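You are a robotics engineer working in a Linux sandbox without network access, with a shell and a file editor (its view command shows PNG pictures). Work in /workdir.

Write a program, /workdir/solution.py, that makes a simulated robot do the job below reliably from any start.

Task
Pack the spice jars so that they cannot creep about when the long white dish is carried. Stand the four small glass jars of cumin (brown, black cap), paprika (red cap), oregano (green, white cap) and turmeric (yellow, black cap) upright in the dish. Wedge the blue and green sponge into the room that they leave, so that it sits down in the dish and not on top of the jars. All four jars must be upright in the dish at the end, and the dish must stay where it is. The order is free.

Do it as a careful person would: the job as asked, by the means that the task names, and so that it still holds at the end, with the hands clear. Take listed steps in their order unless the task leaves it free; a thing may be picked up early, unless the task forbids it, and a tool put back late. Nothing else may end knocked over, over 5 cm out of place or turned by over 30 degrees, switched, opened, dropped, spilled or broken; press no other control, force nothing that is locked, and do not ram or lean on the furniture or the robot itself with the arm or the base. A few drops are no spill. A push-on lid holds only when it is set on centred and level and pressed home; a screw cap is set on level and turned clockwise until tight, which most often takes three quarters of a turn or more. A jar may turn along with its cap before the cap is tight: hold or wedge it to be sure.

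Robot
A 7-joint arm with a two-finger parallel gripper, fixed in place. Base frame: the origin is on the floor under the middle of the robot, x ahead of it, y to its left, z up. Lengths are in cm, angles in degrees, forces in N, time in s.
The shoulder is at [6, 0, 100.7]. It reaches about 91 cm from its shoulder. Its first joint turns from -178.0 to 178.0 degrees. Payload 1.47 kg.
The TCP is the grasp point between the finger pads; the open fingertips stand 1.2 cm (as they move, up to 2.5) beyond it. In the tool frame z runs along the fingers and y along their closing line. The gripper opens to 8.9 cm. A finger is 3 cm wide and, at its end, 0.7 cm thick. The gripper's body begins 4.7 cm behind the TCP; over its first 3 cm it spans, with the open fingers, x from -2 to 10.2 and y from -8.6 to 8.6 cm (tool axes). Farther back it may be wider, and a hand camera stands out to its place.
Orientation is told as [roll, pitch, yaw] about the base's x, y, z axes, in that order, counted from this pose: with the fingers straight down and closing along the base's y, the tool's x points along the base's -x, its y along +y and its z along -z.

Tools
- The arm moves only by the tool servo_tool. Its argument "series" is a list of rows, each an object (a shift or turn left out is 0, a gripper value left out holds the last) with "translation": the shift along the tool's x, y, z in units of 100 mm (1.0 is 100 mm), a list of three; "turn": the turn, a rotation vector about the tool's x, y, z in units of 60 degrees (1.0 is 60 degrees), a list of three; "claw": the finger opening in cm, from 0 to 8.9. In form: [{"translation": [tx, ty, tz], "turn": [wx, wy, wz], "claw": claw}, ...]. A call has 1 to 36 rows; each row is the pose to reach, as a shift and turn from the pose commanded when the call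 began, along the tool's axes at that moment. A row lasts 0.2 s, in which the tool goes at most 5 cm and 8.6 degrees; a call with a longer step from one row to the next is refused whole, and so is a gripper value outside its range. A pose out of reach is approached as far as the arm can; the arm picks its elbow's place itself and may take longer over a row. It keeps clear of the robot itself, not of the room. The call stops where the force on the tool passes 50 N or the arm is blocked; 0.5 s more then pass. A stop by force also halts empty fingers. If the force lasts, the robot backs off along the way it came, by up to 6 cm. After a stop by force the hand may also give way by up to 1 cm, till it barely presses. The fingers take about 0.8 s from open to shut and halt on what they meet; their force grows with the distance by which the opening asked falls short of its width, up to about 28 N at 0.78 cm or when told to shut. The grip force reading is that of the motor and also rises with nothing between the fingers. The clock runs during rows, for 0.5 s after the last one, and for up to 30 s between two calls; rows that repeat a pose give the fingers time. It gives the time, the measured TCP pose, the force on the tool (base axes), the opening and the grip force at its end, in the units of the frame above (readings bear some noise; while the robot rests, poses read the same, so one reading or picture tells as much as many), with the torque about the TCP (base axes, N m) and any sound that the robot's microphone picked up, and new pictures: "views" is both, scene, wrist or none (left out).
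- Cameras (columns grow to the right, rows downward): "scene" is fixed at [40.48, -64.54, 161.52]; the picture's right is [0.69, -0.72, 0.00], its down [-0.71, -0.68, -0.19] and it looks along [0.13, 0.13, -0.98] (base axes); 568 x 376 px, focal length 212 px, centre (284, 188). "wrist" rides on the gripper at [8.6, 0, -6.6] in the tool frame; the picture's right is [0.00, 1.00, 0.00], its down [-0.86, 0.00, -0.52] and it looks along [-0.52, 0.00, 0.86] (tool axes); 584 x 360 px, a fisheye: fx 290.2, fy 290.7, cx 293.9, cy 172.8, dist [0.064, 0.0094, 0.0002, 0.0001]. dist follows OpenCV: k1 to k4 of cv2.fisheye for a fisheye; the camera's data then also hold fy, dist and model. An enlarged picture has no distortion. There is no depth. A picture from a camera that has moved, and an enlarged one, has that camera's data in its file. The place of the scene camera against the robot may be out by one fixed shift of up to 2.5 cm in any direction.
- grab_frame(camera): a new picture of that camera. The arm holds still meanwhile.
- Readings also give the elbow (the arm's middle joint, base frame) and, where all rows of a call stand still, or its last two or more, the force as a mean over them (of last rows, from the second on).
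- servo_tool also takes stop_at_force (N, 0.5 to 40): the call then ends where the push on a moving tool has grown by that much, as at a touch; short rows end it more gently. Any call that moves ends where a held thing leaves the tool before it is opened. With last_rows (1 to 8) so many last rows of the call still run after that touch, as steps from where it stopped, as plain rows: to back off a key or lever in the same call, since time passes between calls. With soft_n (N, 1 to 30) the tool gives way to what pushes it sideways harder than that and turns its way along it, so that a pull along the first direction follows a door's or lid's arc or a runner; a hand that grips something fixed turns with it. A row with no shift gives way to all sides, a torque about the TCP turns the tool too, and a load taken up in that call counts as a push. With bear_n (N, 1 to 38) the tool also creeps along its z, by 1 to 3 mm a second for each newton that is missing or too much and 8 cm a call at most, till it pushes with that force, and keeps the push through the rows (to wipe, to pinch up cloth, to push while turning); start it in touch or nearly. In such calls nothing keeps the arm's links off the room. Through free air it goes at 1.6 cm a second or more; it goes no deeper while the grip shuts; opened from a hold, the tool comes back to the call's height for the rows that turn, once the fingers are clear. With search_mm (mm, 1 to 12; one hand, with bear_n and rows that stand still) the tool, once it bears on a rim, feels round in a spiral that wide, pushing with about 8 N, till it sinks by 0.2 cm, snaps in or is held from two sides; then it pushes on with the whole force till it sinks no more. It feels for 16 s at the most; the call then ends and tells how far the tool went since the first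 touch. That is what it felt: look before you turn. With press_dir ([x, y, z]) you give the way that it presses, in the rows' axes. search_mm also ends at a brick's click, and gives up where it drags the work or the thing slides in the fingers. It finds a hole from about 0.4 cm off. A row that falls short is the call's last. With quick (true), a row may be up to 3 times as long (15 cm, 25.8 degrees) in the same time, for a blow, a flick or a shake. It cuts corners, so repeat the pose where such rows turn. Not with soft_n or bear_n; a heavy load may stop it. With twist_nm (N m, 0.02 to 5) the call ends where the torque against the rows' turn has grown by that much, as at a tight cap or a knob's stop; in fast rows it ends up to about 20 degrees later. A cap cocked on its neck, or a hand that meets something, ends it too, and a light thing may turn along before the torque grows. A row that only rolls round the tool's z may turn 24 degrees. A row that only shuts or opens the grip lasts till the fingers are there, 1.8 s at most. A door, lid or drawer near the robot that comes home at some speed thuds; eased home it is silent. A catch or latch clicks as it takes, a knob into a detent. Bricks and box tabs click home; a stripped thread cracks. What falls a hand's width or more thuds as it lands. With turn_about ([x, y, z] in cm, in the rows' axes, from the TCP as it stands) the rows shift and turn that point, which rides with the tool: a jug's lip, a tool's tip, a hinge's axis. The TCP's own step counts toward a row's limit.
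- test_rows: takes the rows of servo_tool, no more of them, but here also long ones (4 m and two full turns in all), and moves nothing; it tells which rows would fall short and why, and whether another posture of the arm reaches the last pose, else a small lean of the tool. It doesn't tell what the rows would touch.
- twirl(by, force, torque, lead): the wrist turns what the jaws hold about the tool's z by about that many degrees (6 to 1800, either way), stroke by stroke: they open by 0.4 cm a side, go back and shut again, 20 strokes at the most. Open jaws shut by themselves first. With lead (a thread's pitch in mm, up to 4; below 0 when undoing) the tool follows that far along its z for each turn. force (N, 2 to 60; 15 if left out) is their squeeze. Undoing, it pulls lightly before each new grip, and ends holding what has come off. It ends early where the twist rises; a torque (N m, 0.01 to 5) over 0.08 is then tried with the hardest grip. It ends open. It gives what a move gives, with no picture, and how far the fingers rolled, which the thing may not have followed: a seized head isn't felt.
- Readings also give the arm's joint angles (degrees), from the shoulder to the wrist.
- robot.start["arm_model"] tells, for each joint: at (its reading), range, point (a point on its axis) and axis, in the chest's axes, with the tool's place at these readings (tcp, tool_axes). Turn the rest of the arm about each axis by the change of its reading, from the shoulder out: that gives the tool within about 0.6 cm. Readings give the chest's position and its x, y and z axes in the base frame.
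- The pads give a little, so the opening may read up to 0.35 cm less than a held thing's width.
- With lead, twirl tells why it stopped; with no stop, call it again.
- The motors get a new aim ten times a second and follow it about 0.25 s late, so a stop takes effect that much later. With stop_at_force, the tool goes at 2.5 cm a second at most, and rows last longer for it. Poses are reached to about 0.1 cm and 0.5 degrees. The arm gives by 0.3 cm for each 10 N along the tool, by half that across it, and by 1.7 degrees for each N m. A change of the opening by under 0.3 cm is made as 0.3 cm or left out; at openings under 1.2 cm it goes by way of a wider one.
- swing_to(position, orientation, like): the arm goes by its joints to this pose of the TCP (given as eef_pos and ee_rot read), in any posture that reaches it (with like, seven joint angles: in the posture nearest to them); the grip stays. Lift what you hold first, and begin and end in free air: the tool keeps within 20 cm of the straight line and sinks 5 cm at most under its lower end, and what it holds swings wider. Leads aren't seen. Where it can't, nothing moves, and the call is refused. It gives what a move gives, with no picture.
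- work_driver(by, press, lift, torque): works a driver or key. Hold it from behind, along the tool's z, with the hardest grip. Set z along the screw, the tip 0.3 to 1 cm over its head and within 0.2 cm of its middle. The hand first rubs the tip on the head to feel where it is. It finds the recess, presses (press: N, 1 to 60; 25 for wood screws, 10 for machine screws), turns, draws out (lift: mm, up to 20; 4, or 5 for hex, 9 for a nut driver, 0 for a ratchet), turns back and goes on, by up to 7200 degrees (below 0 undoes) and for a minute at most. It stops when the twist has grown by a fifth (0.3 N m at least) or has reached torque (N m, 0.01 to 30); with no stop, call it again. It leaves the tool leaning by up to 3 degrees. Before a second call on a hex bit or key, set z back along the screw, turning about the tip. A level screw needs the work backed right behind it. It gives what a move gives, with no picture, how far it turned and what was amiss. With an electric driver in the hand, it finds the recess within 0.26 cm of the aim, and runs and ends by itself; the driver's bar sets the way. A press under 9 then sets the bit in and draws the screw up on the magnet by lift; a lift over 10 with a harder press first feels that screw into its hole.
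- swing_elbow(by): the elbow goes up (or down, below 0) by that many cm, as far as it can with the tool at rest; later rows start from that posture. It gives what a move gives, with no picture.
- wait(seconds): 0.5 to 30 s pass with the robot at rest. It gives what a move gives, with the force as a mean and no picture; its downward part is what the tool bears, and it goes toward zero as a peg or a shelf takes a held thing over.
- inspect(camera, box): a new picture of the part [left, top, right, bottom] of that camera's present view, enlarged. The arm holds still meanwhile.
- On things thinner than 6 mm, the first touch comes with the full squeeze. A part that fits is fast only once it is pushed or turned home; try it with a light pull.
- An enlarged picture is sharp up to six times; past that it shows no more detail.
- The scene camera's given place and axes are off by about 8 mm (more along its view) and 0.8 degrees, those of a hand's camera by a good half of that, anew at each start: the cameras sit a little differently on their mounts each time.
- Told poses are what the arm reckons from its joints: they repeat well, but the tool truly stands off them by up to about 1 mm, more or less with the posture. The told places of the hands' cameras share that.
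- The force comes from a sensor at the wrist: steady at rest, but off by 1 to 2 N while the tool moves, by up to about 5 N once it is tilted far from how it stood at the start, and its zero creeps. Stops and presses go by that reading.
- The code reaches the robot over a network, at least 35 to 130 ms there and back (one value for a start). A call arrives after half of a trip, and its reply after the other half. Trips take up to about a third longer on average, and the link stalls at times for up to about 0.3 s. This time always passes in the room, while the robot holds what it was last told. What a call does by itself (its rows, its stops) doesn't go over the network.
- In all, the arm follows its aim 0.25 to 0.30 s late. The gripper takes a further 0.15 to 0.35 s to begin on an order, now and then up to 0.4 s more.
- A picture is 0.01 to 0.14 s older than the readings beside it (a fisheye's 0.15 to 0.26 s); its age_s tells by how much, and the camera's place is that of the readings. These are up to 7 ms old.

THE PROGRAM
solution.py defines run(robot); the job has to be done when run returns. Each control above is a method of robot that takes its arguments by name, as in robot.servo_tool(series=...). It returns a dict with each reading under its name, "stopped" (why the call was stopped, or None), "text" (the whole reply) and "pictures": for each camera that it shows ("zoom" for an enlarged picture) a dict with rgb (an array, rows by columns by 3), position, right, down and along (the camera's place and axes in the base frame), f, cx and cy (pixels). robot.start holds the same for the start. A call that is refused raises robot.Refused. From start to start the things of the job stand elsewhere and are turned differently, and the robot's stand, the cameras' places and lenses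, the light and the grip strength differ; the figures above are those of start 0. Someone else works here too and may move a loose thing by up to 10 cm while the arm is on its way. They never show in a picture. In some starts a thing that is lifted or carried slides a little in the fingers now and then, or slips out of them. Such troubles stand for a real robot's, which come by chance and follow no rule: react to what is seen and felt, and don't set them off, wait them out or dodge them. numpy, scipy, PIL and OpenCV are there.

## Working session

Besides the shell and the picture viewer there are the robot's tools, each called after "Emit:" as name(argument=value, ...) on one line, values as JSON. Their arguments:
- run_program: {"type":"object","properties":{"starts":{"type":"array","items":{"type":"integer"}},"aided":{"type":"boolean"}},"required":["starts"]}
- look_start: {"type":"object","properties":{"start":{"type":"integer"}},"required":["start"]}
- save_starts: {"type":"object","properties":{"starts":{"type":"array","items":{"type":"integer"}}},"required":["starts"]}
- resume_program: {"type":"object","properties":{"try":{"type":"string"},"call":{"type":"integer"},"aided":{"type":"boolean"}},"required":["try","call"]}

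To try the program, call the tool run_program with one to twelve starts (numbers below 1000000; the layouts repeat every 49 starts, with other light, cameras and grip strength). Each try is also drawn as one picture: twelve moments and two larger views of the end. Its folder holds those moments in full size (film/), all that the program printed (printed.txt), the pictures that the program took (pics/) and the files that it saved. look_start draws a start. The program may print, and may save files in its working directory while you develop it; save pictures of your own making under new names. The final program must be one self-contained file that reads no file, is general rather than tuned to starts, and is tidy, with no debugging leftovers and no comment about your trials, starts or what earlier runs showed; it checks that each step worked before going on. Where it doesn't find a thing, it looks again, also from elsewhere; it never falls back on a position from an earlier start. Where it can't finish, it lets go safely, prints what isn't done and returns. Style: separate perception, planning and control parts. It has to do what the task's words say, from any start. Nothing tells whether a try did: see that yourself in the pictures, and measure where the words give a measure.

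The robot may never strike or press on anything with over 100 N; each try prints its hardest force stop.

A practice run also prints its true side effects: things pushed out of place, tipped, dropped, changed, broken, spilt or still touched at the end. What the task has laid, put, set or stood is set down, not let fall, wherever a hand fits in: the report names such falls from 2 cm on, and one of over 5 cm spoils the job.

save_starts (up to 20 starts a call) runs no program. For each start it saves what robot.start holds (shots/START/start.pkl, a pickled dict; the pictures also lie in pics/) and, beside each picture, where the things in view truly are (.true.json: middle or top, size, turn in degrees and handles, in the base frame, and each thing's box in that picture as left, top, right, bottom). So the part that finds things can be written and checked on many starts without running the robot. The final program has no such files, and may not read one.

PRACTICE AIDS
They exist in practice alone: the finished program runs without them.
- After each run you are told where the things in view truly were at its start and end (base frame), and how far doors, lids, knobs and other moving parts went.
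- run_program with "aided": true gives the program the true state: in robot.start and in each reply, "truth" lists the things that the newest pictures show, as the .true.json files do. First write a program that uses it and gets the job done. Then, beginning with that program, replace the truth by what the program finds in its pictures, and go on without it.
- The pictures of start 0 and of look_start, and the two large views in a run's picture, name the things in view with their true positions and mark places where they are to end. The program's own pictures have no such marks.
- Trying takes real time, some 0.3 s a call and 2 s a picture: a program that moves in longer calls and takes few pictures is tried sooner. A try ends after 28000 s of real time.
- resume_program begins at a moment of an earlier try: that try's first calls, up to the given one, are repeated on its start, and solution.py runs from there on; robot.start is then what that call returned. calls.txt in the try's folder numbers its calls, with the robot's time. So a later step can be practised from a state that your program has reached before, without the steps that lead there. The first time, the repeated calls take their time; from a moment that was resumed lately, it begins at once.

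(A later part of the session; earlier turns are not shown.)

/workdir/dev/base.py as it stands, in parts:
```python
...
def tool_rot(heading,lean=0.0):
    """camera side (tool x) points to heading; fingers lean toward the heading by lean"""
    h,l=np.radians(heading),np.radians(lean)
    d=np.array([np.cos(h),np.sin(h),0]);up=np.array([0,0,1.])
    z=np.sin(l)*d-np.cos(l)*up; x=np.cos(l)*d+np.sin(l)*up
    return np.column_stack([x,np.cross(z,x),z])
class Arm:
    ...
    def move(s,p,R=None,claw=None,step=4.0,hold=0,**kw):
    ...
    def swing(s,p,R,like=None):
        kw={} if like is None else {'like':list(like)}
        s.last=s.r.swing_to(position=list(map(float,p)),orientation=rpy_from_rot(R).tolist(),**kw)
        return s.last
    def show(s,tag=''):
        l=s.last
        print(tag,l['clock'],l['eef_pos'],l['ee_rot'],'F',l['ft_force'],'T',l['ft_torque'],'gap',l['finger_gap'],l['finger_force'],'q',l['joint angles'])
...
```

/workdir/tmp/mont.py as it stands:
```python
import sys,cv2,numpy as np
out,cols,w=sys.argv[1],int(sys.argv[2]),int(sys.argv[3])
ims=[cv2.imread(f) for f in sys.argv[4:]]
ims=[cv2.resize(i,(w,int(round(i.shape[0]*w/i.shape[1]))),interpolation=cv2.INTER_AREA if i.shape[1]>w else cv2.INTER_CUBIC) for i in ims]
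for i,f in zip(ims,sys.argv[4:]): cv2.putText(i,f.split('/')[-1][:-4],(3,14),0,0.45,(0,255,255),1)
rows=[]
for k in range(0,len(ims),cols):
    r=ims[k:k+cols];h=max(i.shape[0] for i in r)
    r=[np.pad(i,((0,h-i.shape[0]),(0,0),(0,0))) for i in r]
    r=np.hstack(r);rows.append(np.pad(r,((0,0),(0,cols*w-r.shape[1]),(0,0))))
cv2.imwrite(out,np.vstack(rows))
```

View /workdir/tmp/m.png

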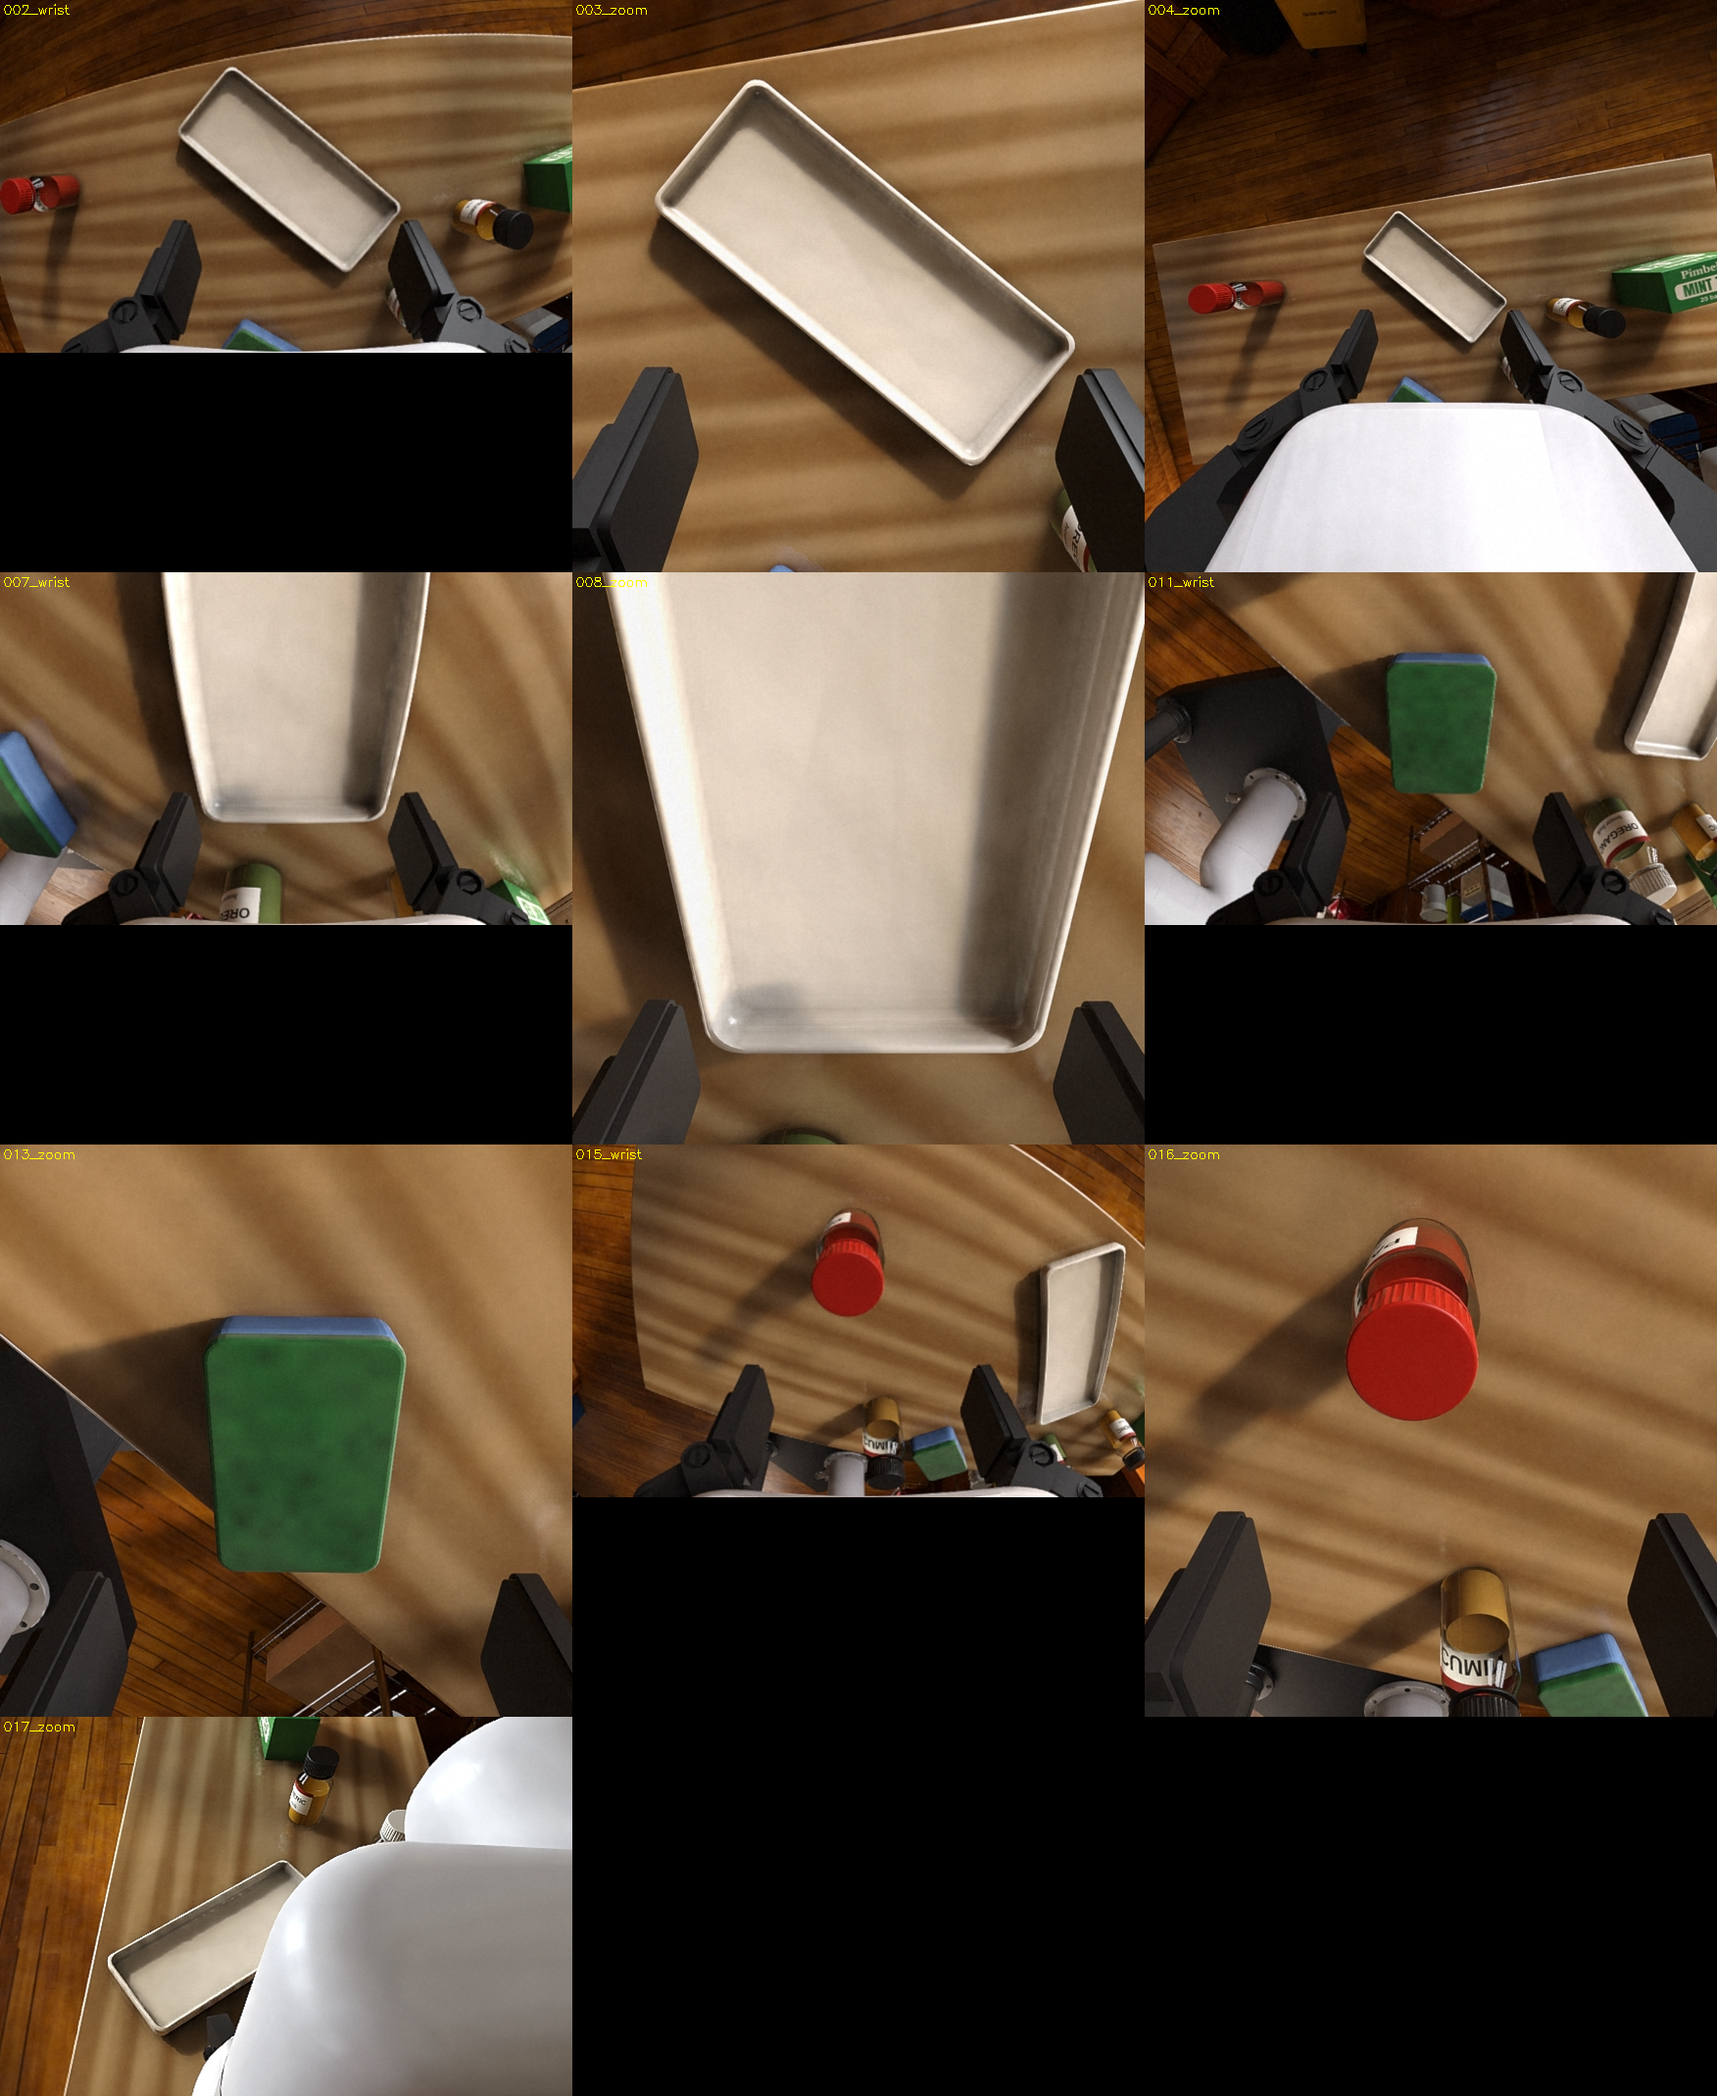

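```bash
cd /workdir; cat >> dev/base.py <<'E'
def tr(rep,names=('spice jar','sponge','dish of apple slices')):
    for t in rep['truth']:
        if t['name'] in names: print('   ',t['name'],t['centre'],t.get('yaw',''),t.get('tilt',''),t.get('corners',''),t.get('top_z',''))
E
cat > dev/e2.py <<'E'
def run(robot):
    a=Arm(robot)
    d=np.array([59.9,30.8,91.4]);az=np.degrees(np.arctan2(d[1],d[0]-6))
    U=np.array([np.cos(np.radians(80)),np.sin(np.radians(80)),0]);V=np.array([-U[1],U[0],0]);Z=np.array([0,0,1.])
    s=np.array([37.05,21.92,94.2])
    R=tool_rot(86,0)
    a.swing(s+[0,0,16],R,like=[az,0,0,100,0,80,-50]);a.show('swing')
    a.move(s+[0,0,4],R);a.move(s+[0,0,-1.0],R,step=2,views='wrist');a.show()
    for c in [7.5,7.0,6.6,6.2,5.8,5.4,5.0,4.5,4.0,3.5]:
        a.move(a.p,claw=c,hold=2);a.show(str(c))
    a.move(a.p,views='both');tr(a.last)
    a.move(a.p,claw=5.0,hold=2)
    a.move(s+[0,0,13],R,hold=3,views='both');a.show('lifted');tr(a.last)
    t=d+7*U
    R=tool_rot(80,0)
    a.move(t+15*Z,R);a.move(t+4*Z,R);a.move(t+1.0*Z,R,stop_at_force=3,step=0.5,views='both');a.show('set');tr(a.last)
    a.move(a.p,claw=7.5,hold=3,views='both');tr(a.last)
    a.move(t+16*Z,R,claw=8.9)
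    j=np.array([34.2,35.5,101.7]);R=tool_rot(80,0)
    a.move(j+6*Z,R);a.move(j-2.5*Z,R,step=2,views='wrist');a.last=robot.wait(seconds=1);a.show('before')
    a.move(a.p,claw=0,hold=4,views='wrist');a.show('grip')
    a.move(j+1*Z,R,step=2,views='both');a.last=robot.wait(seconds=1);a.show('lifted');tr(a.last) if 'truth' in a.last else 0
    t=d-6*U;t[2]=a.p[2]
    a.move(t,R)
    a.move(t-5*Z,R,stop_at_force=2,step=0.5,views='both');a.show('set');tr(a.last)
    a.move(a.p+0.35*Z,R,hold=3);a.show('hover')
    p=a.p
    for v in np.arange(1.8,3.6,0.2):
        a.move(p+v*V,R,hold=3,views='none');a.show('v %.1f'%v)
    a.move(a.p,views='both');tr(a.last)
E
cat dev/base.py dev/e2.py > solution.py
```

```text
(no output)
```

Emit:
run_program(starts=[1], aided=true)

```text
start 1: the program ran to its end; ended at 68 s after 40 calls; force stops 0; side effects: spice is still touched; picture: runs/004_start1/film.png
truly, at the start (base frame, cm): spice jar middle [42.3, 56.0, 96.2], turned -135.0 degrees; slice dish top [59.9, 30.8, 91.4], turned 80.0 degrees; spice jar middle [66.3, 7.7, 96.2], turned 138.0 degrees; spice jar middle [34.2, 35.5, 96.2], turned -45.0 degrees; spice jar middle [53.5, 10.6, 96.2], turned -132.0 degrees; sponge middle [37.0, 21.9, 92.6]; dish of apple slices middle [59.9, 30.8, 91.8], turned 80.0 degrees; lid middle [34.2, 35.5, 100.8], turned -45.0 degrees; lid middle [53.5, 10.6, 100.8], turned -132.0 degrees; lid middle [42.3, 56.0, 100.8], turned -135.0 degrees; lid middle [66.3, 7.7, 100.8], turned 138.0 degrees
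truly, at the end (base frame, cm): spice jar middle [42.3, 56.0, 96.2], turned -135.0 degrees; slice dish top [59.2, 30.9, 91.4], turned 78.0 degrees; spice jar middle [66.3, 7.7, 96.2], turned 138.0 degrees; spice jar middle [55.5, 25.5, 96.9], turned -45.0 degrees; spice jar middle [53.5, 10.6, 96.2], turned -132.0 degrees; sponge middle [60.9, 37.9, 93.0]; dish of apple slices middle [59.2, 30.9, 91.8], turned 78.0 degrees; lid middle [55.4, 25.5, 101.5], turned -45.0 degrees; lid middle [53.5, 10.6, 100.8], turned -132.0 degrees; lid middle [42.3, 56.0, 100.8], turned -135.0 degrees; lattice table middle [55.3, 25.3, 45.5], turned -51.0 degrees; tea box middle [79.7, -4.8, 94.8], turned -45.0 degrees
 80.0 0  
STOPPED stopped in row 9: the force on the tool changed by as much as was asked; the commanded pose now lies on the row's line, as far along as the tool got
set 52.2 [58.79, 24.91, 99.65] [0.3, -0.1, -100.1] F [0.1, 0.4, 0.2] T [-0.03, -0.05, 0.0] gap 4.56 21.0 q [27.7, 21.5, -2.9, 84.1, 0.9, 74.3, -55.2]
    spice jar [42.3, 56.0, 96.2] -135.0 0  
    spice jar [58.8, 24.9, 96.6] -45.0 0  
    spice jar [53.5, 10.6, 96.2] -132.0 0  
    sponge [61.3, 37.9, 93.0]   [[65.2, 41.7, 94.3], [59.3, 42.9, 91.7], [57.5, 34.1, 91.7], [63.4, 32.9, 94.3]] 94.6
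    dish of apple slices [59.9, 30.8, 91.8] 80.0 0  
hover 53.6 [58.85, 24.91, 99.98] [-0.5, 0.0, -100.1] F [-0.1, 0.4, -1.3] T [-0.06, -0.02, 0.01] gap 4.56 20.4 q [27.3, 22.1, -2.8, 82.6, 1.4, 75.7, -55.6]
v 1.8 55.8 [57.11, 25.15, 99.94] [0.1, -0.1, -99.9] F [-0.2, 0.2, -1.1] T [-0.04, -0.04, 0.01] gap 4.56 20.8 q [28.3, 18.5, -2.5, 87.8, 0.7, 73.6, -54.3]
v 2.0 57.2 [56.93, 25.31, 100.03] [0.1, -0.1, -99.9] F [-0.2, 0.0, -1.6] T [0.0, -0.03, 0.0] gap 4.56 21.4 q [28.4, 18.3, -2.4, 87.9, 0.6, 73.7, -54.1]
v 2.2 58.6 [56.68, 25.29, 99.98] [-0.3, 0.2, -99.9] F [0.1, 0.1, -1.7] T [-0.02, 0.0, 0.01] gap 4.56 21.1 q [28.3, 18.0, -2.3, 88.5, 1.1, 73.7, -54.3]
v 2.4 60.0 [56.44, 25.34, 100.01] [0.1, -0.1, -99.9] F [-0.1, -0.1, -1.5] T [0.02, -0.02, 0.0] gap 4.56 21.1 q [28.6, 17.4, -2.3, 89.2, 0.5, 73.3, -53.8]
v 2.6 61.5 [56.34, 25.32, 99.94] [-0.2, 0.2, -100.4] F [-0.1, 0.2, -1.2] T [-0.04, -0.02, 0.01] gap 4.56 21.2 q [28.5, 17.3, -2.3, 89.6, 1.0, 73.2, -53.5]
v 2.8 62.9 [56.06, 25.37, 100.04] [0.3, -0.1, -99.9] F [0.5, 0.4, -1.4] T [-0.07, -0.07, -0.01] gap 4.56 20.8 q [28.8, 16.6, -2.2, 90.3, 0.4, 72.8, -53.4]
v 3.0 64.3 [55.88, 25.48, 99.92] [-0.1, 0.2, -100.0] F [0.7, -0.1, -1.2] T [-0.01, 0.01, 0.0] gap 4.56 21.2 q [28.7, 16.5, -2.1, 90.7, 0.8, 72.8, -53.5]
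v 3.2 65.7 [55.78, 25.43, 100.02] [-0.3, -0.2, -100.0] F [0.2, -0.2, -1.0] T [0.01, 0.02, 0.0] gap 4.56 20.5 q [28.8, 16.7, -2.1, 90.2, 0.6, 73.5, -53.3]
v 3.4 67.1 [55.42, 25.49, 99.98] [0.5, -0.1, -100.0] F [1.0, -0.2, -0.8] T [-0.02, -0.09, 0.0] gap 4.56 21.0 q [29.2, 15.4, -2.0, 92.1, 0.1, 72.1, -52.8]
    spice jar [42.3, 56.0, 96.2] -135.0 0  
    spice jar [66.3, 7.7, 96.2] 138.0 0  
    spice jar [55.5, 25.5, 96.9] -45.0 0  
    spice jar [53.5, 10.6, 96.2] -132.0 0  
    sponge [60.9, 37.9, 93.0]   [[64.9, 41.5, 93.1], [59.1, 43.0, 91.7], [56.9, 34.3, 91.7], [62.7, 32.8, 94.3]] 94.6
    dish of apple slices [59.2, 30.9, 91.8] 78.0 0
```

```bash
cd /workdir; cut -c1-135 runs/004_start1/printed.txt | grep -v "spice jar" | head -40; python3 tmp/mont.py tmp/m.png 3 480 $(ls runs/004_start1/pics/*wrist.png | grep -v 000_ | head -9)
```

```text
swing 2.5 [37.07, 21.9, 110.18] [-0.2, 0.2, -94.0] F [0.3, -0.5, -0.1] T [0.08, 0.03, 0.0] gap 8.88 0.1 q [31.1, -18.6, 3.2, 113.6, 1.3
 4.9 [37.12, 21.96, 93.21] [0.3, 0.0, -94.0] F [0.1, 0.0, 0.5] T [0.02, 0.01, 0.01] gap 8.88 0.1 q [30.9, -14.9, 4.2, 138.5, 1.1, 56.1,
7.5 6.5 [37.14, 21.97, 93.19] [0.3, 0.0, -94.0] F [-0.1, 0.1, 0.4] T [-0.02, -0.03, 0.01] gap 7.48 0.0 q [30.9, -14.9, 4.2, 138.5, 1.1,
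7.0 8.3 [37.13, 21.97, 93.19] [0.3, 0.0, -94.0] F [-0.2, -0.1, 0.2] T [0.02, -0.03, 0.01] gap 7.0 0.1 q [30.9, -14.9, 4.2, 138.5, 1.1, 
6.6 9.6 [37.13, 21.97, 93.19] [0.3, 0.0, -94.0] F [-0.2, 0.0, 0.7] T [0.0, -0.01, 0.01] gap 6.6 0.3 q [30.9, -14.9, 4.2, 138.5, 1.1, 56
6.2 10.8 [37.13, 21.97, 93.22] [0.3, 0.0, -94.0] F [-0.5, -0.2, 1.0] T [0.02, -0.03, 0.0] gap 6.28 1.4 q [30.9, -14.9, 4.2, 138.4, 1.1,
5.8 12.6 [37.14, 21.99, 93.27] [0.3, 0.0, -94.0] F [-0.3, -0.2, 1.6] T [0.02, -0.01, 0.0] gap 5.96 3.1 q [30.9, -14.9, 4.2, 138.4, 1.1,
5.4 14.2 [37.14, 21.99, 93.27] [0.3, 0.1, -94.0] F [-0.4, 0.0, 2.9] T [-0.01, 0.0, 0.01] gap 5.64 5.5 q [30.9, -14.9, 4.2, 138.4, 1.1, 
5.0 15.8 [37.15, 22.01, 93.3] [0.3, 0.1, -94.0] F [-0.3, -0.5, 3.2] T [0.04, 0.04, 0.0] gap 5.36 6.5 q [30.9, -14.9, 4.2, 138.3, 1.1, 5
4.5 17.8 [37.13, 21.98, 93.38] [0.4, 0.2, -94.0] F [0.1, 0.7, 3.5] T [-0.03, 0.01, 0.01] gap 4.84 7.5 q [30.9, -15.1, 4.2, 138.4, 1.2, 
4.0 19.9 [37.15, 22.02, 93.44] [0.6, 0.4, -94.0] F [-0.5, 0.4, 3.6] T [0.01, -0.03, 0.0] gap 4.4 9.5 q [30.9, -15.3, 4.2, 138.6, 1.2, 5
3.5 21.6 [37.14, 22.01, 93.48] [0.4, 0.1, -94.0] F [-0.3, 0.1, 4.5] T [0.04, -0.04, 0.0] gap 3.96 11.3 q [30.9, -15.1, 4.2, 138.2, 1.1,
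    sponge [37.2, 22.0, 92.6]   [[40.5, 26.0, 91.3], [34.4, 26.4, 93.9], [33.8, 18.0, 91.3], [39.9, 17.5, 93.9]] 94.3
    dish of apple slices [59.9, 30.8, 91.8] 80.0 0  
lifted 26.4 [37.02, 21.78, 106.89] [-0.1, 0.2, -94.0] F [0.0, -0.1, -0.2] T [0.01, 0.0, 0.0] gap 5.32 5.6 q [30.5, -19.5, 3.7, 119.8, 1
    sponge [37.0, 21.8, 106.1]   [[40.4, 25.9, 107.4], [34.4, 26.4, 104.8], [33.7, 17.6, 107.3], [39.7, 17.1, 107.3]] 107.7
    dish of apple slices [59.9, 30.8, 91.8] 80.0 0  
STOPPED stopped in row 7: the force on the tool changed by as much as was asked; the commanded pose now lies on the row's line, as far 
set 31.9 [61.14, 37.74, 93.72] [0.1, 0.5, -99.9] F [0.1, -0.4, 1.3] T [0.0, 0.06, 0.0] gap 5.32 6.1 q [32.8, 43.4, 2.7, 59.5, -1.6, 76.
    sponge [61.2, 37.7, 93.0]   [[64.9, 41.5, 94.3], [59.0, 42.6, 94.3], [57.4, 33.9, 91.7], [63.4, 32.8, 94.3]] 94.6
    dish of apple slices [59.9, 30.8, 91.8] 80.0 0  
    sponge [61.2, 37.7, 93.1]   [[64.9, 41.6, 91.8], [59.1, 42.7, 91.8], [57.5, 33.8, 94.4], [63.4, 32.8, 94.4]] 94.7
    dish of apple slices [59.9, 30.8, 91.9] 80.0 0  
before 42.0 [34.19, 35.42, 99.26] [0.2, 0.0, -99.9] F [-0.5, 0.1, -0.2] T [-0.01, -0.09, 0.0] gap 8.84 0.0 q [44.1, -4.2, 7.3, 117.4, 0
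grip 44.4 [34.18, 35.43, 99.27] [0.2, 0.0, -99.9] F [-0.2, -0.2, 0.1] T [0.03, -0.03, 0.0] gap 4.56 21.0 q [44.1, -4.2, 7.3, 117.4, 0.4
lifted 47.0 [34.27, 35.52, 102.64] [-0.3, 0.1, -99.9] F [0.2, 0.2, -1.3] T [-0.05, 0.02, 0.0] gap 4.56 20.3 q [43.8, -4.7, 7.2, 112.3, 
    sponge [61.3, 37.9, 93.0]   [[65.2, 41.7, 94.3], [59.3, 42.9, 91.7], [57.5, 34.1, 91.7], [63.4, 32.9, 94.3]] 94.6
    dish of apple slices [59.9, 30.8, 91.8] 80.0 0  
STOPPED stopped in row 9: the force on the tool changed by as much as was asked; the commanded pose now lies on the row's line, as far 
set 52.2 [58.79, 24.91, 99.65] [0.3, -0.1, -100.1] F [0.1, 0.4, 0.2] T [-0.03, -0.05, 0.0] gap 4.56 21.0 q [27.7, 21.5, -2.9, 84.1, 0.9
    sponge [61.3, 37.9, 93.0]   [[65.2, 41.7, 94.3], [59.3, 42.9, 91.7], [57.5, 34.1, 91.7], [63.4, 32.9, 94.3]] 94.6
    dish of apple slices [59.9, 30.8, 91.8] 80.0 0  
hover 53.6 [58.85, 24.91, 99.98] [-0.5, 0.0, -100.1] F [-0.1, 0.4, -1.3] T [-0.06, -0.02, 0.01] gap 4.56 20.4 q [27.3, 22.1, -2.8, 82.6
v 1.8 55.8 [57.11, 25.15, 99.94] [0.1, -0.1, -99.9] F [-0.2, 0.2, -1.1] T [-0.04, -0.04, 0.01] gap 4.56 20.8 q [28.3, 18.5, -2.5, 87.8,
v 2.0 57.2 [56.93, 25.31, 100.03] [0.1, -0.1, -99.9] F [-0.2, 0.0, -1.6] T [0.0, -0.03, 0.0] gap 4.56 21.4 q [28.4, 18.3, -2.4, 87.9, 0
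v 2.2 58.6 [56.68, 25.29, 99.98] [-0.3, 0.2, -99.9] F [0.1, 0.1, -1.7] T [-0.02, 0.0, 0.01] gap 4.56 21.1 q [28.3, 18.0, -2.3, 88.5, 1.
v 2.4 60.0 [56.44, 25.34, 100.01] [0.1, -0.1, -99.9] F [-0.1, -0.1, -1.5] T [0.02, -0.02, 0.0] gap 4.56 21.1 q [28.6, 17.4, -2.3, 89.2,
v 2.6 61.5 [56.34, 25.32, 99.94] [-0.2, 0.2, -100.4] F [-0.1, 0.2, -1.2] T [-0.04, -0.02, 0.01] gap 4.56 21.2 q [28.5, 17.3, -2.3, 89.6
v 2.8 62.9 [56.06, 25.37, 100.04] [0.3, -0.1, -99.9] F [0.5, 0.4, -1.4] T [-0.07, -0.07, -0.01] gap 4.56 20.8 q [28.8, 16.6, -2.2, 90.3
v 3.0 64.3 [55.88, 25.48, 99.92] [-0.1, 0.2, -100.0] F [0.7, -0.1, -1.2] T [-0.01, 0.01, 0.0] gap 4.56 21.2 q [28.7, 16.5, -2.1, 90.7, 
```

View /workdir/tmp/m.png

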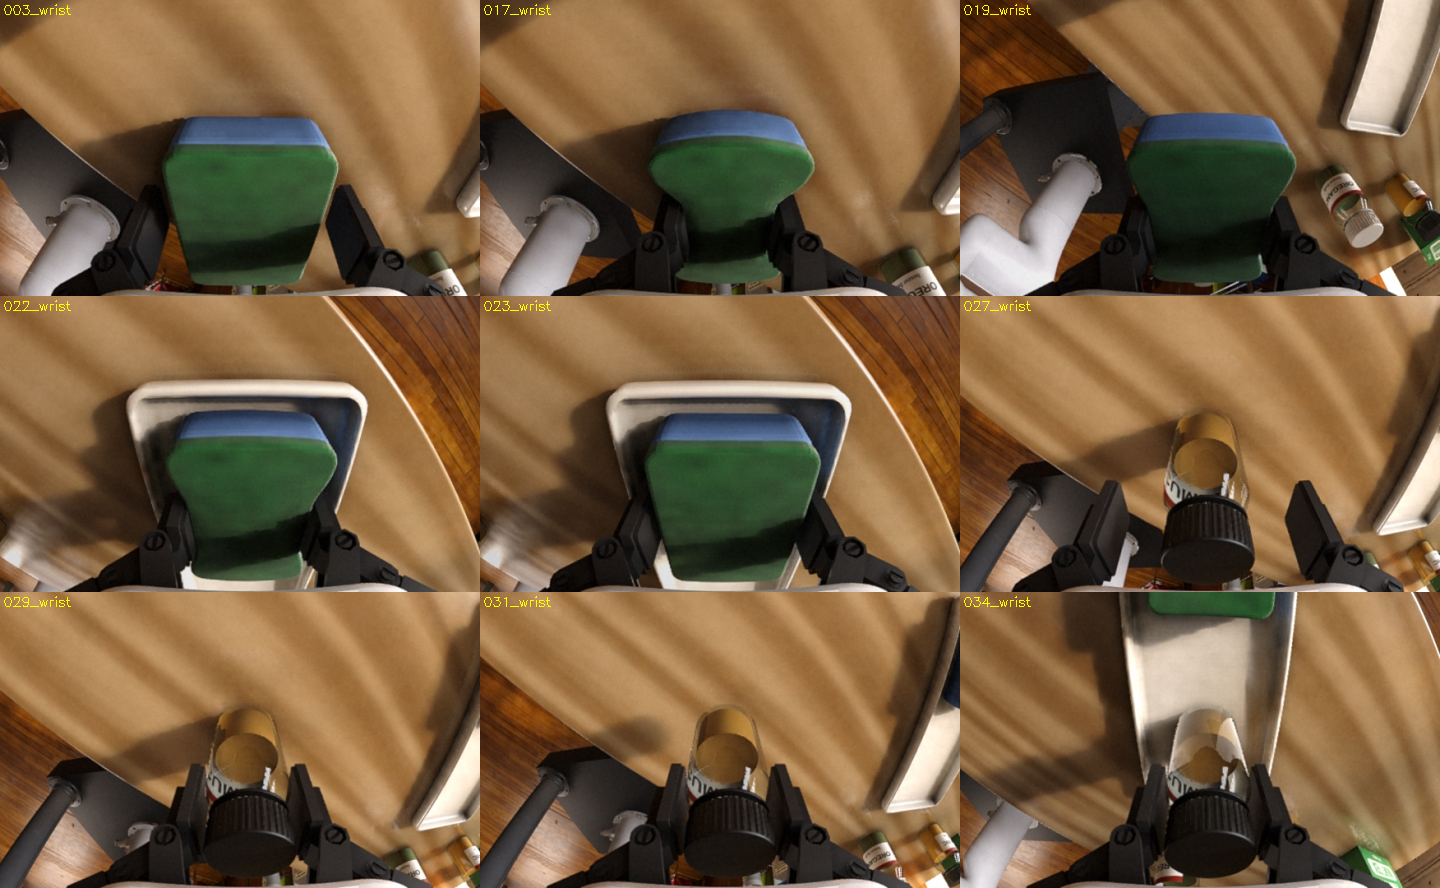

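```bash
cd /workdir; cat >> dev/base.py <<'E'
Z=np.array([0,0,1.])
def dishof(rep):
    t=[t for t in rep['truth'] if t['name']=='dish of apple slices'][0]
    y=np.radians(t['yaw']);U=np.array([np.cos(y),np.sin(y),0]);V=np.array([-U[1],U[0],0])
    return np.array(t['centre'][:2]+[91.4]),U,V,t
def rel(rep,tag=''):
    d,U,V,t=dishof(rep)
    print(tag,'dish',t['centre'],t['yaw'],t['tilt'],'F',rep.get('ft_force'))
    f=lambda p:(round(float((np.array(p)-d)@U),2),round(float((np.array(p)-d)@V),2),p[2])
    for x in rep['truth']:
        if x['name']=='spice jar' and abs(f(x['centre'])[0])<14 and abs(f(x['centre'])[1])<6: print('     jar',f(x['centre']),x['tilt'])
        if x['name']=='sponge' and abs(f(x['centre'])[0])<14 and abs(f(x['centre'])[1])<6: print('     sponge',f(x['centre']),[f(c)[:2] for c in x['corners']],x['top_z'])
E
cat > dev/e3.py <<'E'
def run(robot):
    a=Arm(robot)
    d,U,V,_=dishof(robot.start);az=30
    j=np.array([34.2,35.5,101.7]);R=tool_rot(80,0)
    a.swing(j+8*Z,R,like=[az,0,0,100,0,80,-50])
    a.move(j-2.5*Z,R,step=2)
    a.move(a.p,claw=0,hold=1);a.show('grip')
    a.move(j+1*Z,R,step=2)
    t=d-6*U;t[2]=a.p[2]
    a.move(t,R)
    a.move(t-5*Z,R,stop_at_force=2,step=0.5,views='scene');a.show('set');rel(a.last)
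    z=a.p[2]+0.08
    for (u,v),(u0,v0) in [((-6,3.0),(-6,2)),((-6,-3.0),(-6,-2)),((-11,0),(-10,0)),((-11,3),(-10,2)),((0,3),(0,2)),((0,-3),(0,-2)),((11,0),(10,0))]:
        d,U,V,_=dishof(a.last)
        d[2]=z
        a.move(d+u0*U+v0*V+0.2*Z,R,step=2)
        a.move(d+u*U+v*V,R,step=0.3,views='both');rel(a.last,str((u,v))+str(a.last['eef_pos']))
    d,U,V,_=dishof(a.last)
    d[2]=z
    a.move(d+10*U,R);a.move(a.p,claw=7,hold=1);a.move(a.p+8*Z,claw=8.9)
    s=np.array([37.05,21.92,94.2])
    R=tool_rot(86,0)
    a.move(s+14*Z,R);a.move(s+4*Z,R);a.move(s-0.3*Z,R,step=2)
    a.move(a.p,claw=5.4,hold=1)
    a.move(s+5*Z,R)
    d,U,V,t=dishof(a.last) if 'truth' in a.last else (None,)*4
    R=tool_rot(t['yaw']-90,0)
    c=d-6*U
    a.move(c+8*Z,R);a.move(c+4.6*Z,R,views='both');rel(a.last,'above')
    for h in [4.0,3.6,3.2,2.9,2.7]:
        a.move(c+h*Z,R,step=0.3,hold=2,views='both' if h<3 else 'none');a.show(str(h))
    rel(a.last,'down')
    a.move(a.p,claw=7.5,hold=2,views='both');rel(a.last,'open')
    robot.inspect(camera='wrist',box=[120,60,464,340])
    a.move(a.p+8*Z,views='both');rel(a.last,'up')
    robot.inspect(camera='wrist',box=[146,40,438,260])
E
cat dev/base.py dev/e3.py > solution.py
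```

```text
(no output)
```

Emit:
run_program(starts=[1], aided=true)

```text
start 1: the program ran to its end; ended at 60 s after 39 calls; force stops 0; side effects: none; picture: runs/005_start1/film.png
truly, at the start (base frame, cm): spice jar middle [42.3, 56.0, 96.2], turned -135.0 degrees; slice dish top [59.9, 30.8, 91.4], turned 80.0 degrees; spice jar middle [66.3, 7.7, 96.2], turned 138.0 degrees; spice jar middle [34.2, 35.5, 96.2], turned -45.0 degrees; spice jar middle [53.5, 10.6, 96.2], turned -132.0 degrees; sponge middle [37.0, 21.9, 92.6]; dish of apple slices middle [59.9, 30.8, 91.8], turned 80.0 degrees; lid middle [34.2, 35.5, 100.8], turned -45.0 degrees; lid middle [53.5, 10.6, 100.8], turned -132.0 degrees; lid middle [42.3, 56.0, 100.8], turned -135.0 degrees; lid middle [66.3, 7.7, 100.8], turned 138.0 degrees
truly, at the end (base frame, cm): spice jar middle [42.3, 56.0, 96.2], turned -135.0 degrees; slice dish top [59.5, 30.1, 91.4], turned 79.0 degrees; spice jar middle [66.3, 7.7, 96.2], turned 138.0 degrees; spice jar middle [61.3, 40.0, 96.6], turned -45.0 degrees; spice jar middle [53.5, 10.6, 96.2], turned -132.0 degrees; sponge middle [58.3, 24.2, 93.0]; dish of apple slices middle [59.5, 30.1, 91.8], turned 79.0 degrees; lid middle [53.5, 10.6, 100.8], turned -132.0 degrees; lid middle [61.3, 40.0, 101.2], turned -45.0 degrees; lid middle [66.3, 7.7, 100.8], turned 138.0 degrees; lid middle [42.3, 56.0, 100.8], turned -135.0 degrees; tea box middle [79.7, -4.8, 94.8], turned -45.0 degrees; lattice table middle [55.3, 25.3, 45.5], turned -51.0 degrees
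ng as the tool got
set 12.5 [58.82, 24.93, 99.64] [0.3, 0.1, -100.1] F [-0.1, 0.1, 0.4] T [0.01, -0.07, 0.0] gap 4.56 20.7 q [18.5, 21.7, 8.6, 84.1, -3.4, 74.2, -52.5]
 dish [59.9, 30.8, 91.8] 80.0 0 F [-0.1, 0.1, 0.4]
     jar (-6.1, 0.04, 96.6) 0
(-6, 3.0)[55.91, 25.52, 99.8] dish [59.5, 30.8, 91.8] 79.0 0 F [0.8, -0.7, -1.3]
     jar (-5.99, 2.5, 96.7) 0
(-6, -3.0)[61.17, 24.37, 99.63] dish [59.7, 30.7, 91.8] 80.0 0 F [-1.1, 0.4, -1.5]
     jar (-6.14, -2.61, 96.6) 0
(-11, 0)[57.8, 19.76, 99.73] dish [59.6, 30.3, 91.8] 80.0 0 F [0.3, 0.5, -1.3]
     jar (-10.75, -0.07, 96.7) 2
(-11, 3)[54.81, 20.06, 99.76] dish [59.4, 30.1, 91.8] 79.0 0 F [0.8, 0.9, -1.1]
     jar (-10.79, 2.59, 96.7) 3
(0, 3)[56.45, 30.71, 99.78] dish [59.0, 30.2, 91.8] 79.0 0 F [0.4, -0.2, -1.0]
     jar (0.01, 2.55, 96.7) 2
(0, -3)[62.0, 29.64, 99.75] dish [59.5, 30.1, 91.8] 79.0 0 F [-0.1, 0.1, -1.1]
     jar (-0.01, -2.55, 96.7) 2
(11, 0)[61.28, 39.78, 99.83] dish [59.5, 30.1, 91.8] 79.0 0 F [0.1, 0.2, -1.5]
     jar (9.77, 0.06, 96.7) 2
above dish [59.5, 30.1, 91.8] 79.0 0 F [0.3, 0.1, 0.3]
     jar (10.06, 0.12, 96.6) 0
     sponge (-6.02, 0.05, 94.5) [(-3.1, -4.47), (-2.9, 4.43), (-9.04, 4.56), (-9.14, -4.32)] 96.1
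4.0 49.6 [58.38, 24.3, 95.41] [0.2, 0.2, 169.1] F [-0.1, 0.0, -0.1] T [-0.01, -0.03, 0.01] gap 5.6 4.1 q [27.5, 21.3, -3.0, 91.4, 0.8, 67.3, 35.3]
3.6 51.9 [58.35, 24.16, 94.93] [-0.1, -0.2, 169.1] F [-0.3, 0.0, 0.3] T [-0.01, -0.05, 0.0] gap 5.6 4.0 q [27.2, 21.5, -2.9, 91.9, 1.3, 66.8, 34.8]
3.2 53.3 [58.37, 24.16, 94.6] [0.0, -0.2, 169.1] F [-0.6, 0.3, 0.1] T [-0.04, -0.09, 0.0] gap 5.6 4.5 q [27.2, 21.6, -2.9, 92.2, 1.3, 66.4, 34.8]
2.9 54.7 [58.33, 24.23, 94.39] [0.2, 0.3, 168.6] F [0.0, -0.2, 2.2] T [-0.01, -0.08, 0.0] gap 5.64 4.8 q [27.5, 21.5, -3.0, 92.7, 0.9, 65.7, 35.7]
2.7 55.9 [58.4, 24.24, 94.28] [-0.5, 0.2, 169.1] F [-0.4, -0.2, 4.1] T [-0.05, -0.02, 0.0] gap 5.64 5.0 q [27.1, 21.4, -2.9, 93.2, 1.5, 65.0, 34.8]
down dish [59.5, 30.1, 91.8] 79.0 0 F [-0.4, -0.2, 4.1]
     jar (10.06, 0.12, 96.6) 0
     sponge (-6.0, -0.05, 93.0) [(-3.08, -4.57), (-2.88, 4.33), (-8.94, 4.58), (-9.12, -4.42)] 94.6
open dish [59.5, 30.1, 91.8] 79.0 0 F [-0.2, 0.5, 0.6]
     jar (10.06, 0.12, 96.6) 0
     sponge (-6.02, 0.05, 93.0) [(-3.1, -4.47), (-2.9, 4.43), (-8.94, 4.58), (-9.12, -4.42)] 94.6
up dish [59.5, 30.1, 91.8] 79.0 0 F [0.0, 0.2, 0.6]
     jar (10.06, 0.12, 96.6) 0
     sponge (-6.02, 0.05, 93.0) [(-3.1, -4.47), (-2.9, 4.43), (-8.94, 4.58), (-9.12, -4.42)] 94.6
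```

```bash
cd /workdir; cat > dev/e4.py <<'E'
def run(robot):
    a=Arm(robot)
    c=robot.start['pictures']['scene'];az=30
    j=np.array([34.2,35.5,101.7]);R=tool_rot(50,0)
    a.swing(j+8*Z,R,like=[az,0,0,100,0,80,0])
    a.move(j-2.0*Z,R,step=2)
    a.move(a.p,claw=0,hold=1);a.show('grip')
    a.move(j+14*Z,R,step=2)
    p=np.array([64,36,112.]);view=p-c['position'];view/=np.linalg.norm(view)
    z=np.array([1,0.6,-0.3]);z-=view*(z@view);z/=np.linalg.norm(z)
    out=[]
    for x in [-view,np.cross(view,z)]:
        R=np.column_stack([x,np.cross(z,x),z])
        try: a.swing(p,R)
        except robot.Refused as e: print(e);continue
        a.show()
        q=p-4*z-c['position'];u=c['cx']+c['f']*(q@c['right'])/(q@c['along']);v=c['cy']+c['f']*(q@c['down'])/(q@c['along'])
        r=robot.inspect(camera='scene',box=[int(u-135),int(v-90),int(u+135),int(v+90)])
        out.append((a.p,a.R,r['pictures']['zoom']))
    pickle.dump(out,open('grip.pkl','wb'))
E
cat dev/base.py dev/e4.py > solution.py
```

```text
(no output)
```

Emit:
run_program(starts=[1], aided=true)

```text
start 1: the program ran to its end; ended at 16 s after 8 calls; force stops 0; side effects: spice tipped; spice is still touched; picture: runs/006_start1/film.png
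truly, at the start (base frame, cm): spice jar middle [42.3, 56.0, 96.2], turned -135.0 degrees; slice dish top [59.9, 30.8, 91.4], turned 80.0 degrees; spice jar middle [66.3, 7.7, 96.2], turned 138.0 degrees; spice jar middle [34.2, 35.5, 96.2], turned -45.0 degrees; spice jar middle [53.5, 10.6, 96.2], turned -132.0 degrees; sponge middle [37.0, 21.9, 92.6]; dish of apple slices middle [59.9, 30.8, 91.8], turned 80.0 degrees; lid middle [34.2, 35.5, 100.8], turned -45.0 degrees; lid middle [53.5, 10.6, 100.8], turned -132.0 degrees; lid middle [42.3, 56.0, 100.8], turned -135.0 degrees; lid middle [66.3, 7.7, 100.8], turned 138.0 degrees
truly, at the end (base frame, cm): spice jar middle [42.3, 56.0, 96.2], turned -135.0 degrees; slice dish top [59.9, 30.8, 91.4], turned 80.0 degrees; spice jar middle [66.3, 7.7, 96.2], turned 138.0 degrees; spice jar middle [66.6, 38.5, 111.6], turned -52.0 degrees; spice jar middle [53.5, 10.6, 96.2], turned -132.0 degrees; sponge middle [37.0, 21.9, 92.6]; dish of apple slices middle [59.9, 30.8, 91.8], turned 80.0 degrees; lid middle [63.3, 35.3, 112.0], turned -52.0 degrees; lid middle [66.3, 7.7, 100.8], turned 138.0 degrees; lid middle [42.3, 56.0, 100.8], turned -135.0 degrees
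grip 7.5 [34.18, 35.56, 99.77] [0.0, 0.1, -130.0] F [-0.1, -0.1, -0.3] T [0.02, -0.01, 0.01] gap 4.56 20.5 q [38.1, -4.3, 13.1, 116.6, 1.0, 67.5, 0.8]
 14.0 [63.99, 36.03, 112.0] [84.9, 44.2, -50.8] F [0.1, 0.5, -1.5] T [-0.02, 0.03, -0.04] gap 4.56 20.2 q [-40.7, 47.3, 85.0, 102.9, -172.0, 15.4, 79.6]
 16.4 [64.0, 36.04, 111.98] [-84.8, 45.9, 136.2] F [-0.2, 0.2, -1.5] T [-0.03, 0.02, -0.03] gap 4.56 20.6 q [-41.5, 54.5, 88.1, 103.9, -164.5, 17.2, 154.8]
```

```bash
cd /workdir; cat > tmp/gp.py <<'E'
import pickle,numpy as np,cv2,glob
f=glob.glob('runs/006_start1/**/grip.pkl',recursive=True)[0]
out=pickle.load(open(f,'rb'));ims=[]
for k,(p,R,c) in enumerate(out):
    s=30;lat=R[:,1] if k==0 else R[:,0]
    A,B=np.meshgrid(np.arange(-14,14,1/s),np.arange(-18,11,1/s))
    P=p+A[...,None]*lat+B[...,None]*R[:,2]-c['position']
    u=c['cx']+c['f']*(P@c['right'])/(P@c['along']);v=c['cy']+c['f']*(P@c['down'])/(P@c['along'])
    im=cv2.remap(c['rgb'][:,:,::-1].copy(),u.astype('f4'),v.astype('f4'),cv2.INTER_CUBIC)
    im=(255*(im/255.)**0.6).astype('u1')
    for x in range(-14,14,2):
        cv2.line(im,((x+14)*s,0),((x+14)*s,900),(0,255,0) if x==0 else (200,120,0),1);cv2.putText(im,str(x),((x+14)*s+2,12),0,0.45,(0,255,255),1)
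    for y in range(-18,11,2):
        cv2.line(im,(0,(y+18)*s),(900,(y+18)*s),(0,255,0) if y==0 else (200,120,0),1);cv2.putText(im,str(y),(2,(y+18)*s-2),0,0.45,(0,255,255),1)
    ims.append(im)
cv2.imwrite('tmp/m.png',np.hstack(ims))
E
python3 tmp/gp.py
```

```text
(no output)
```

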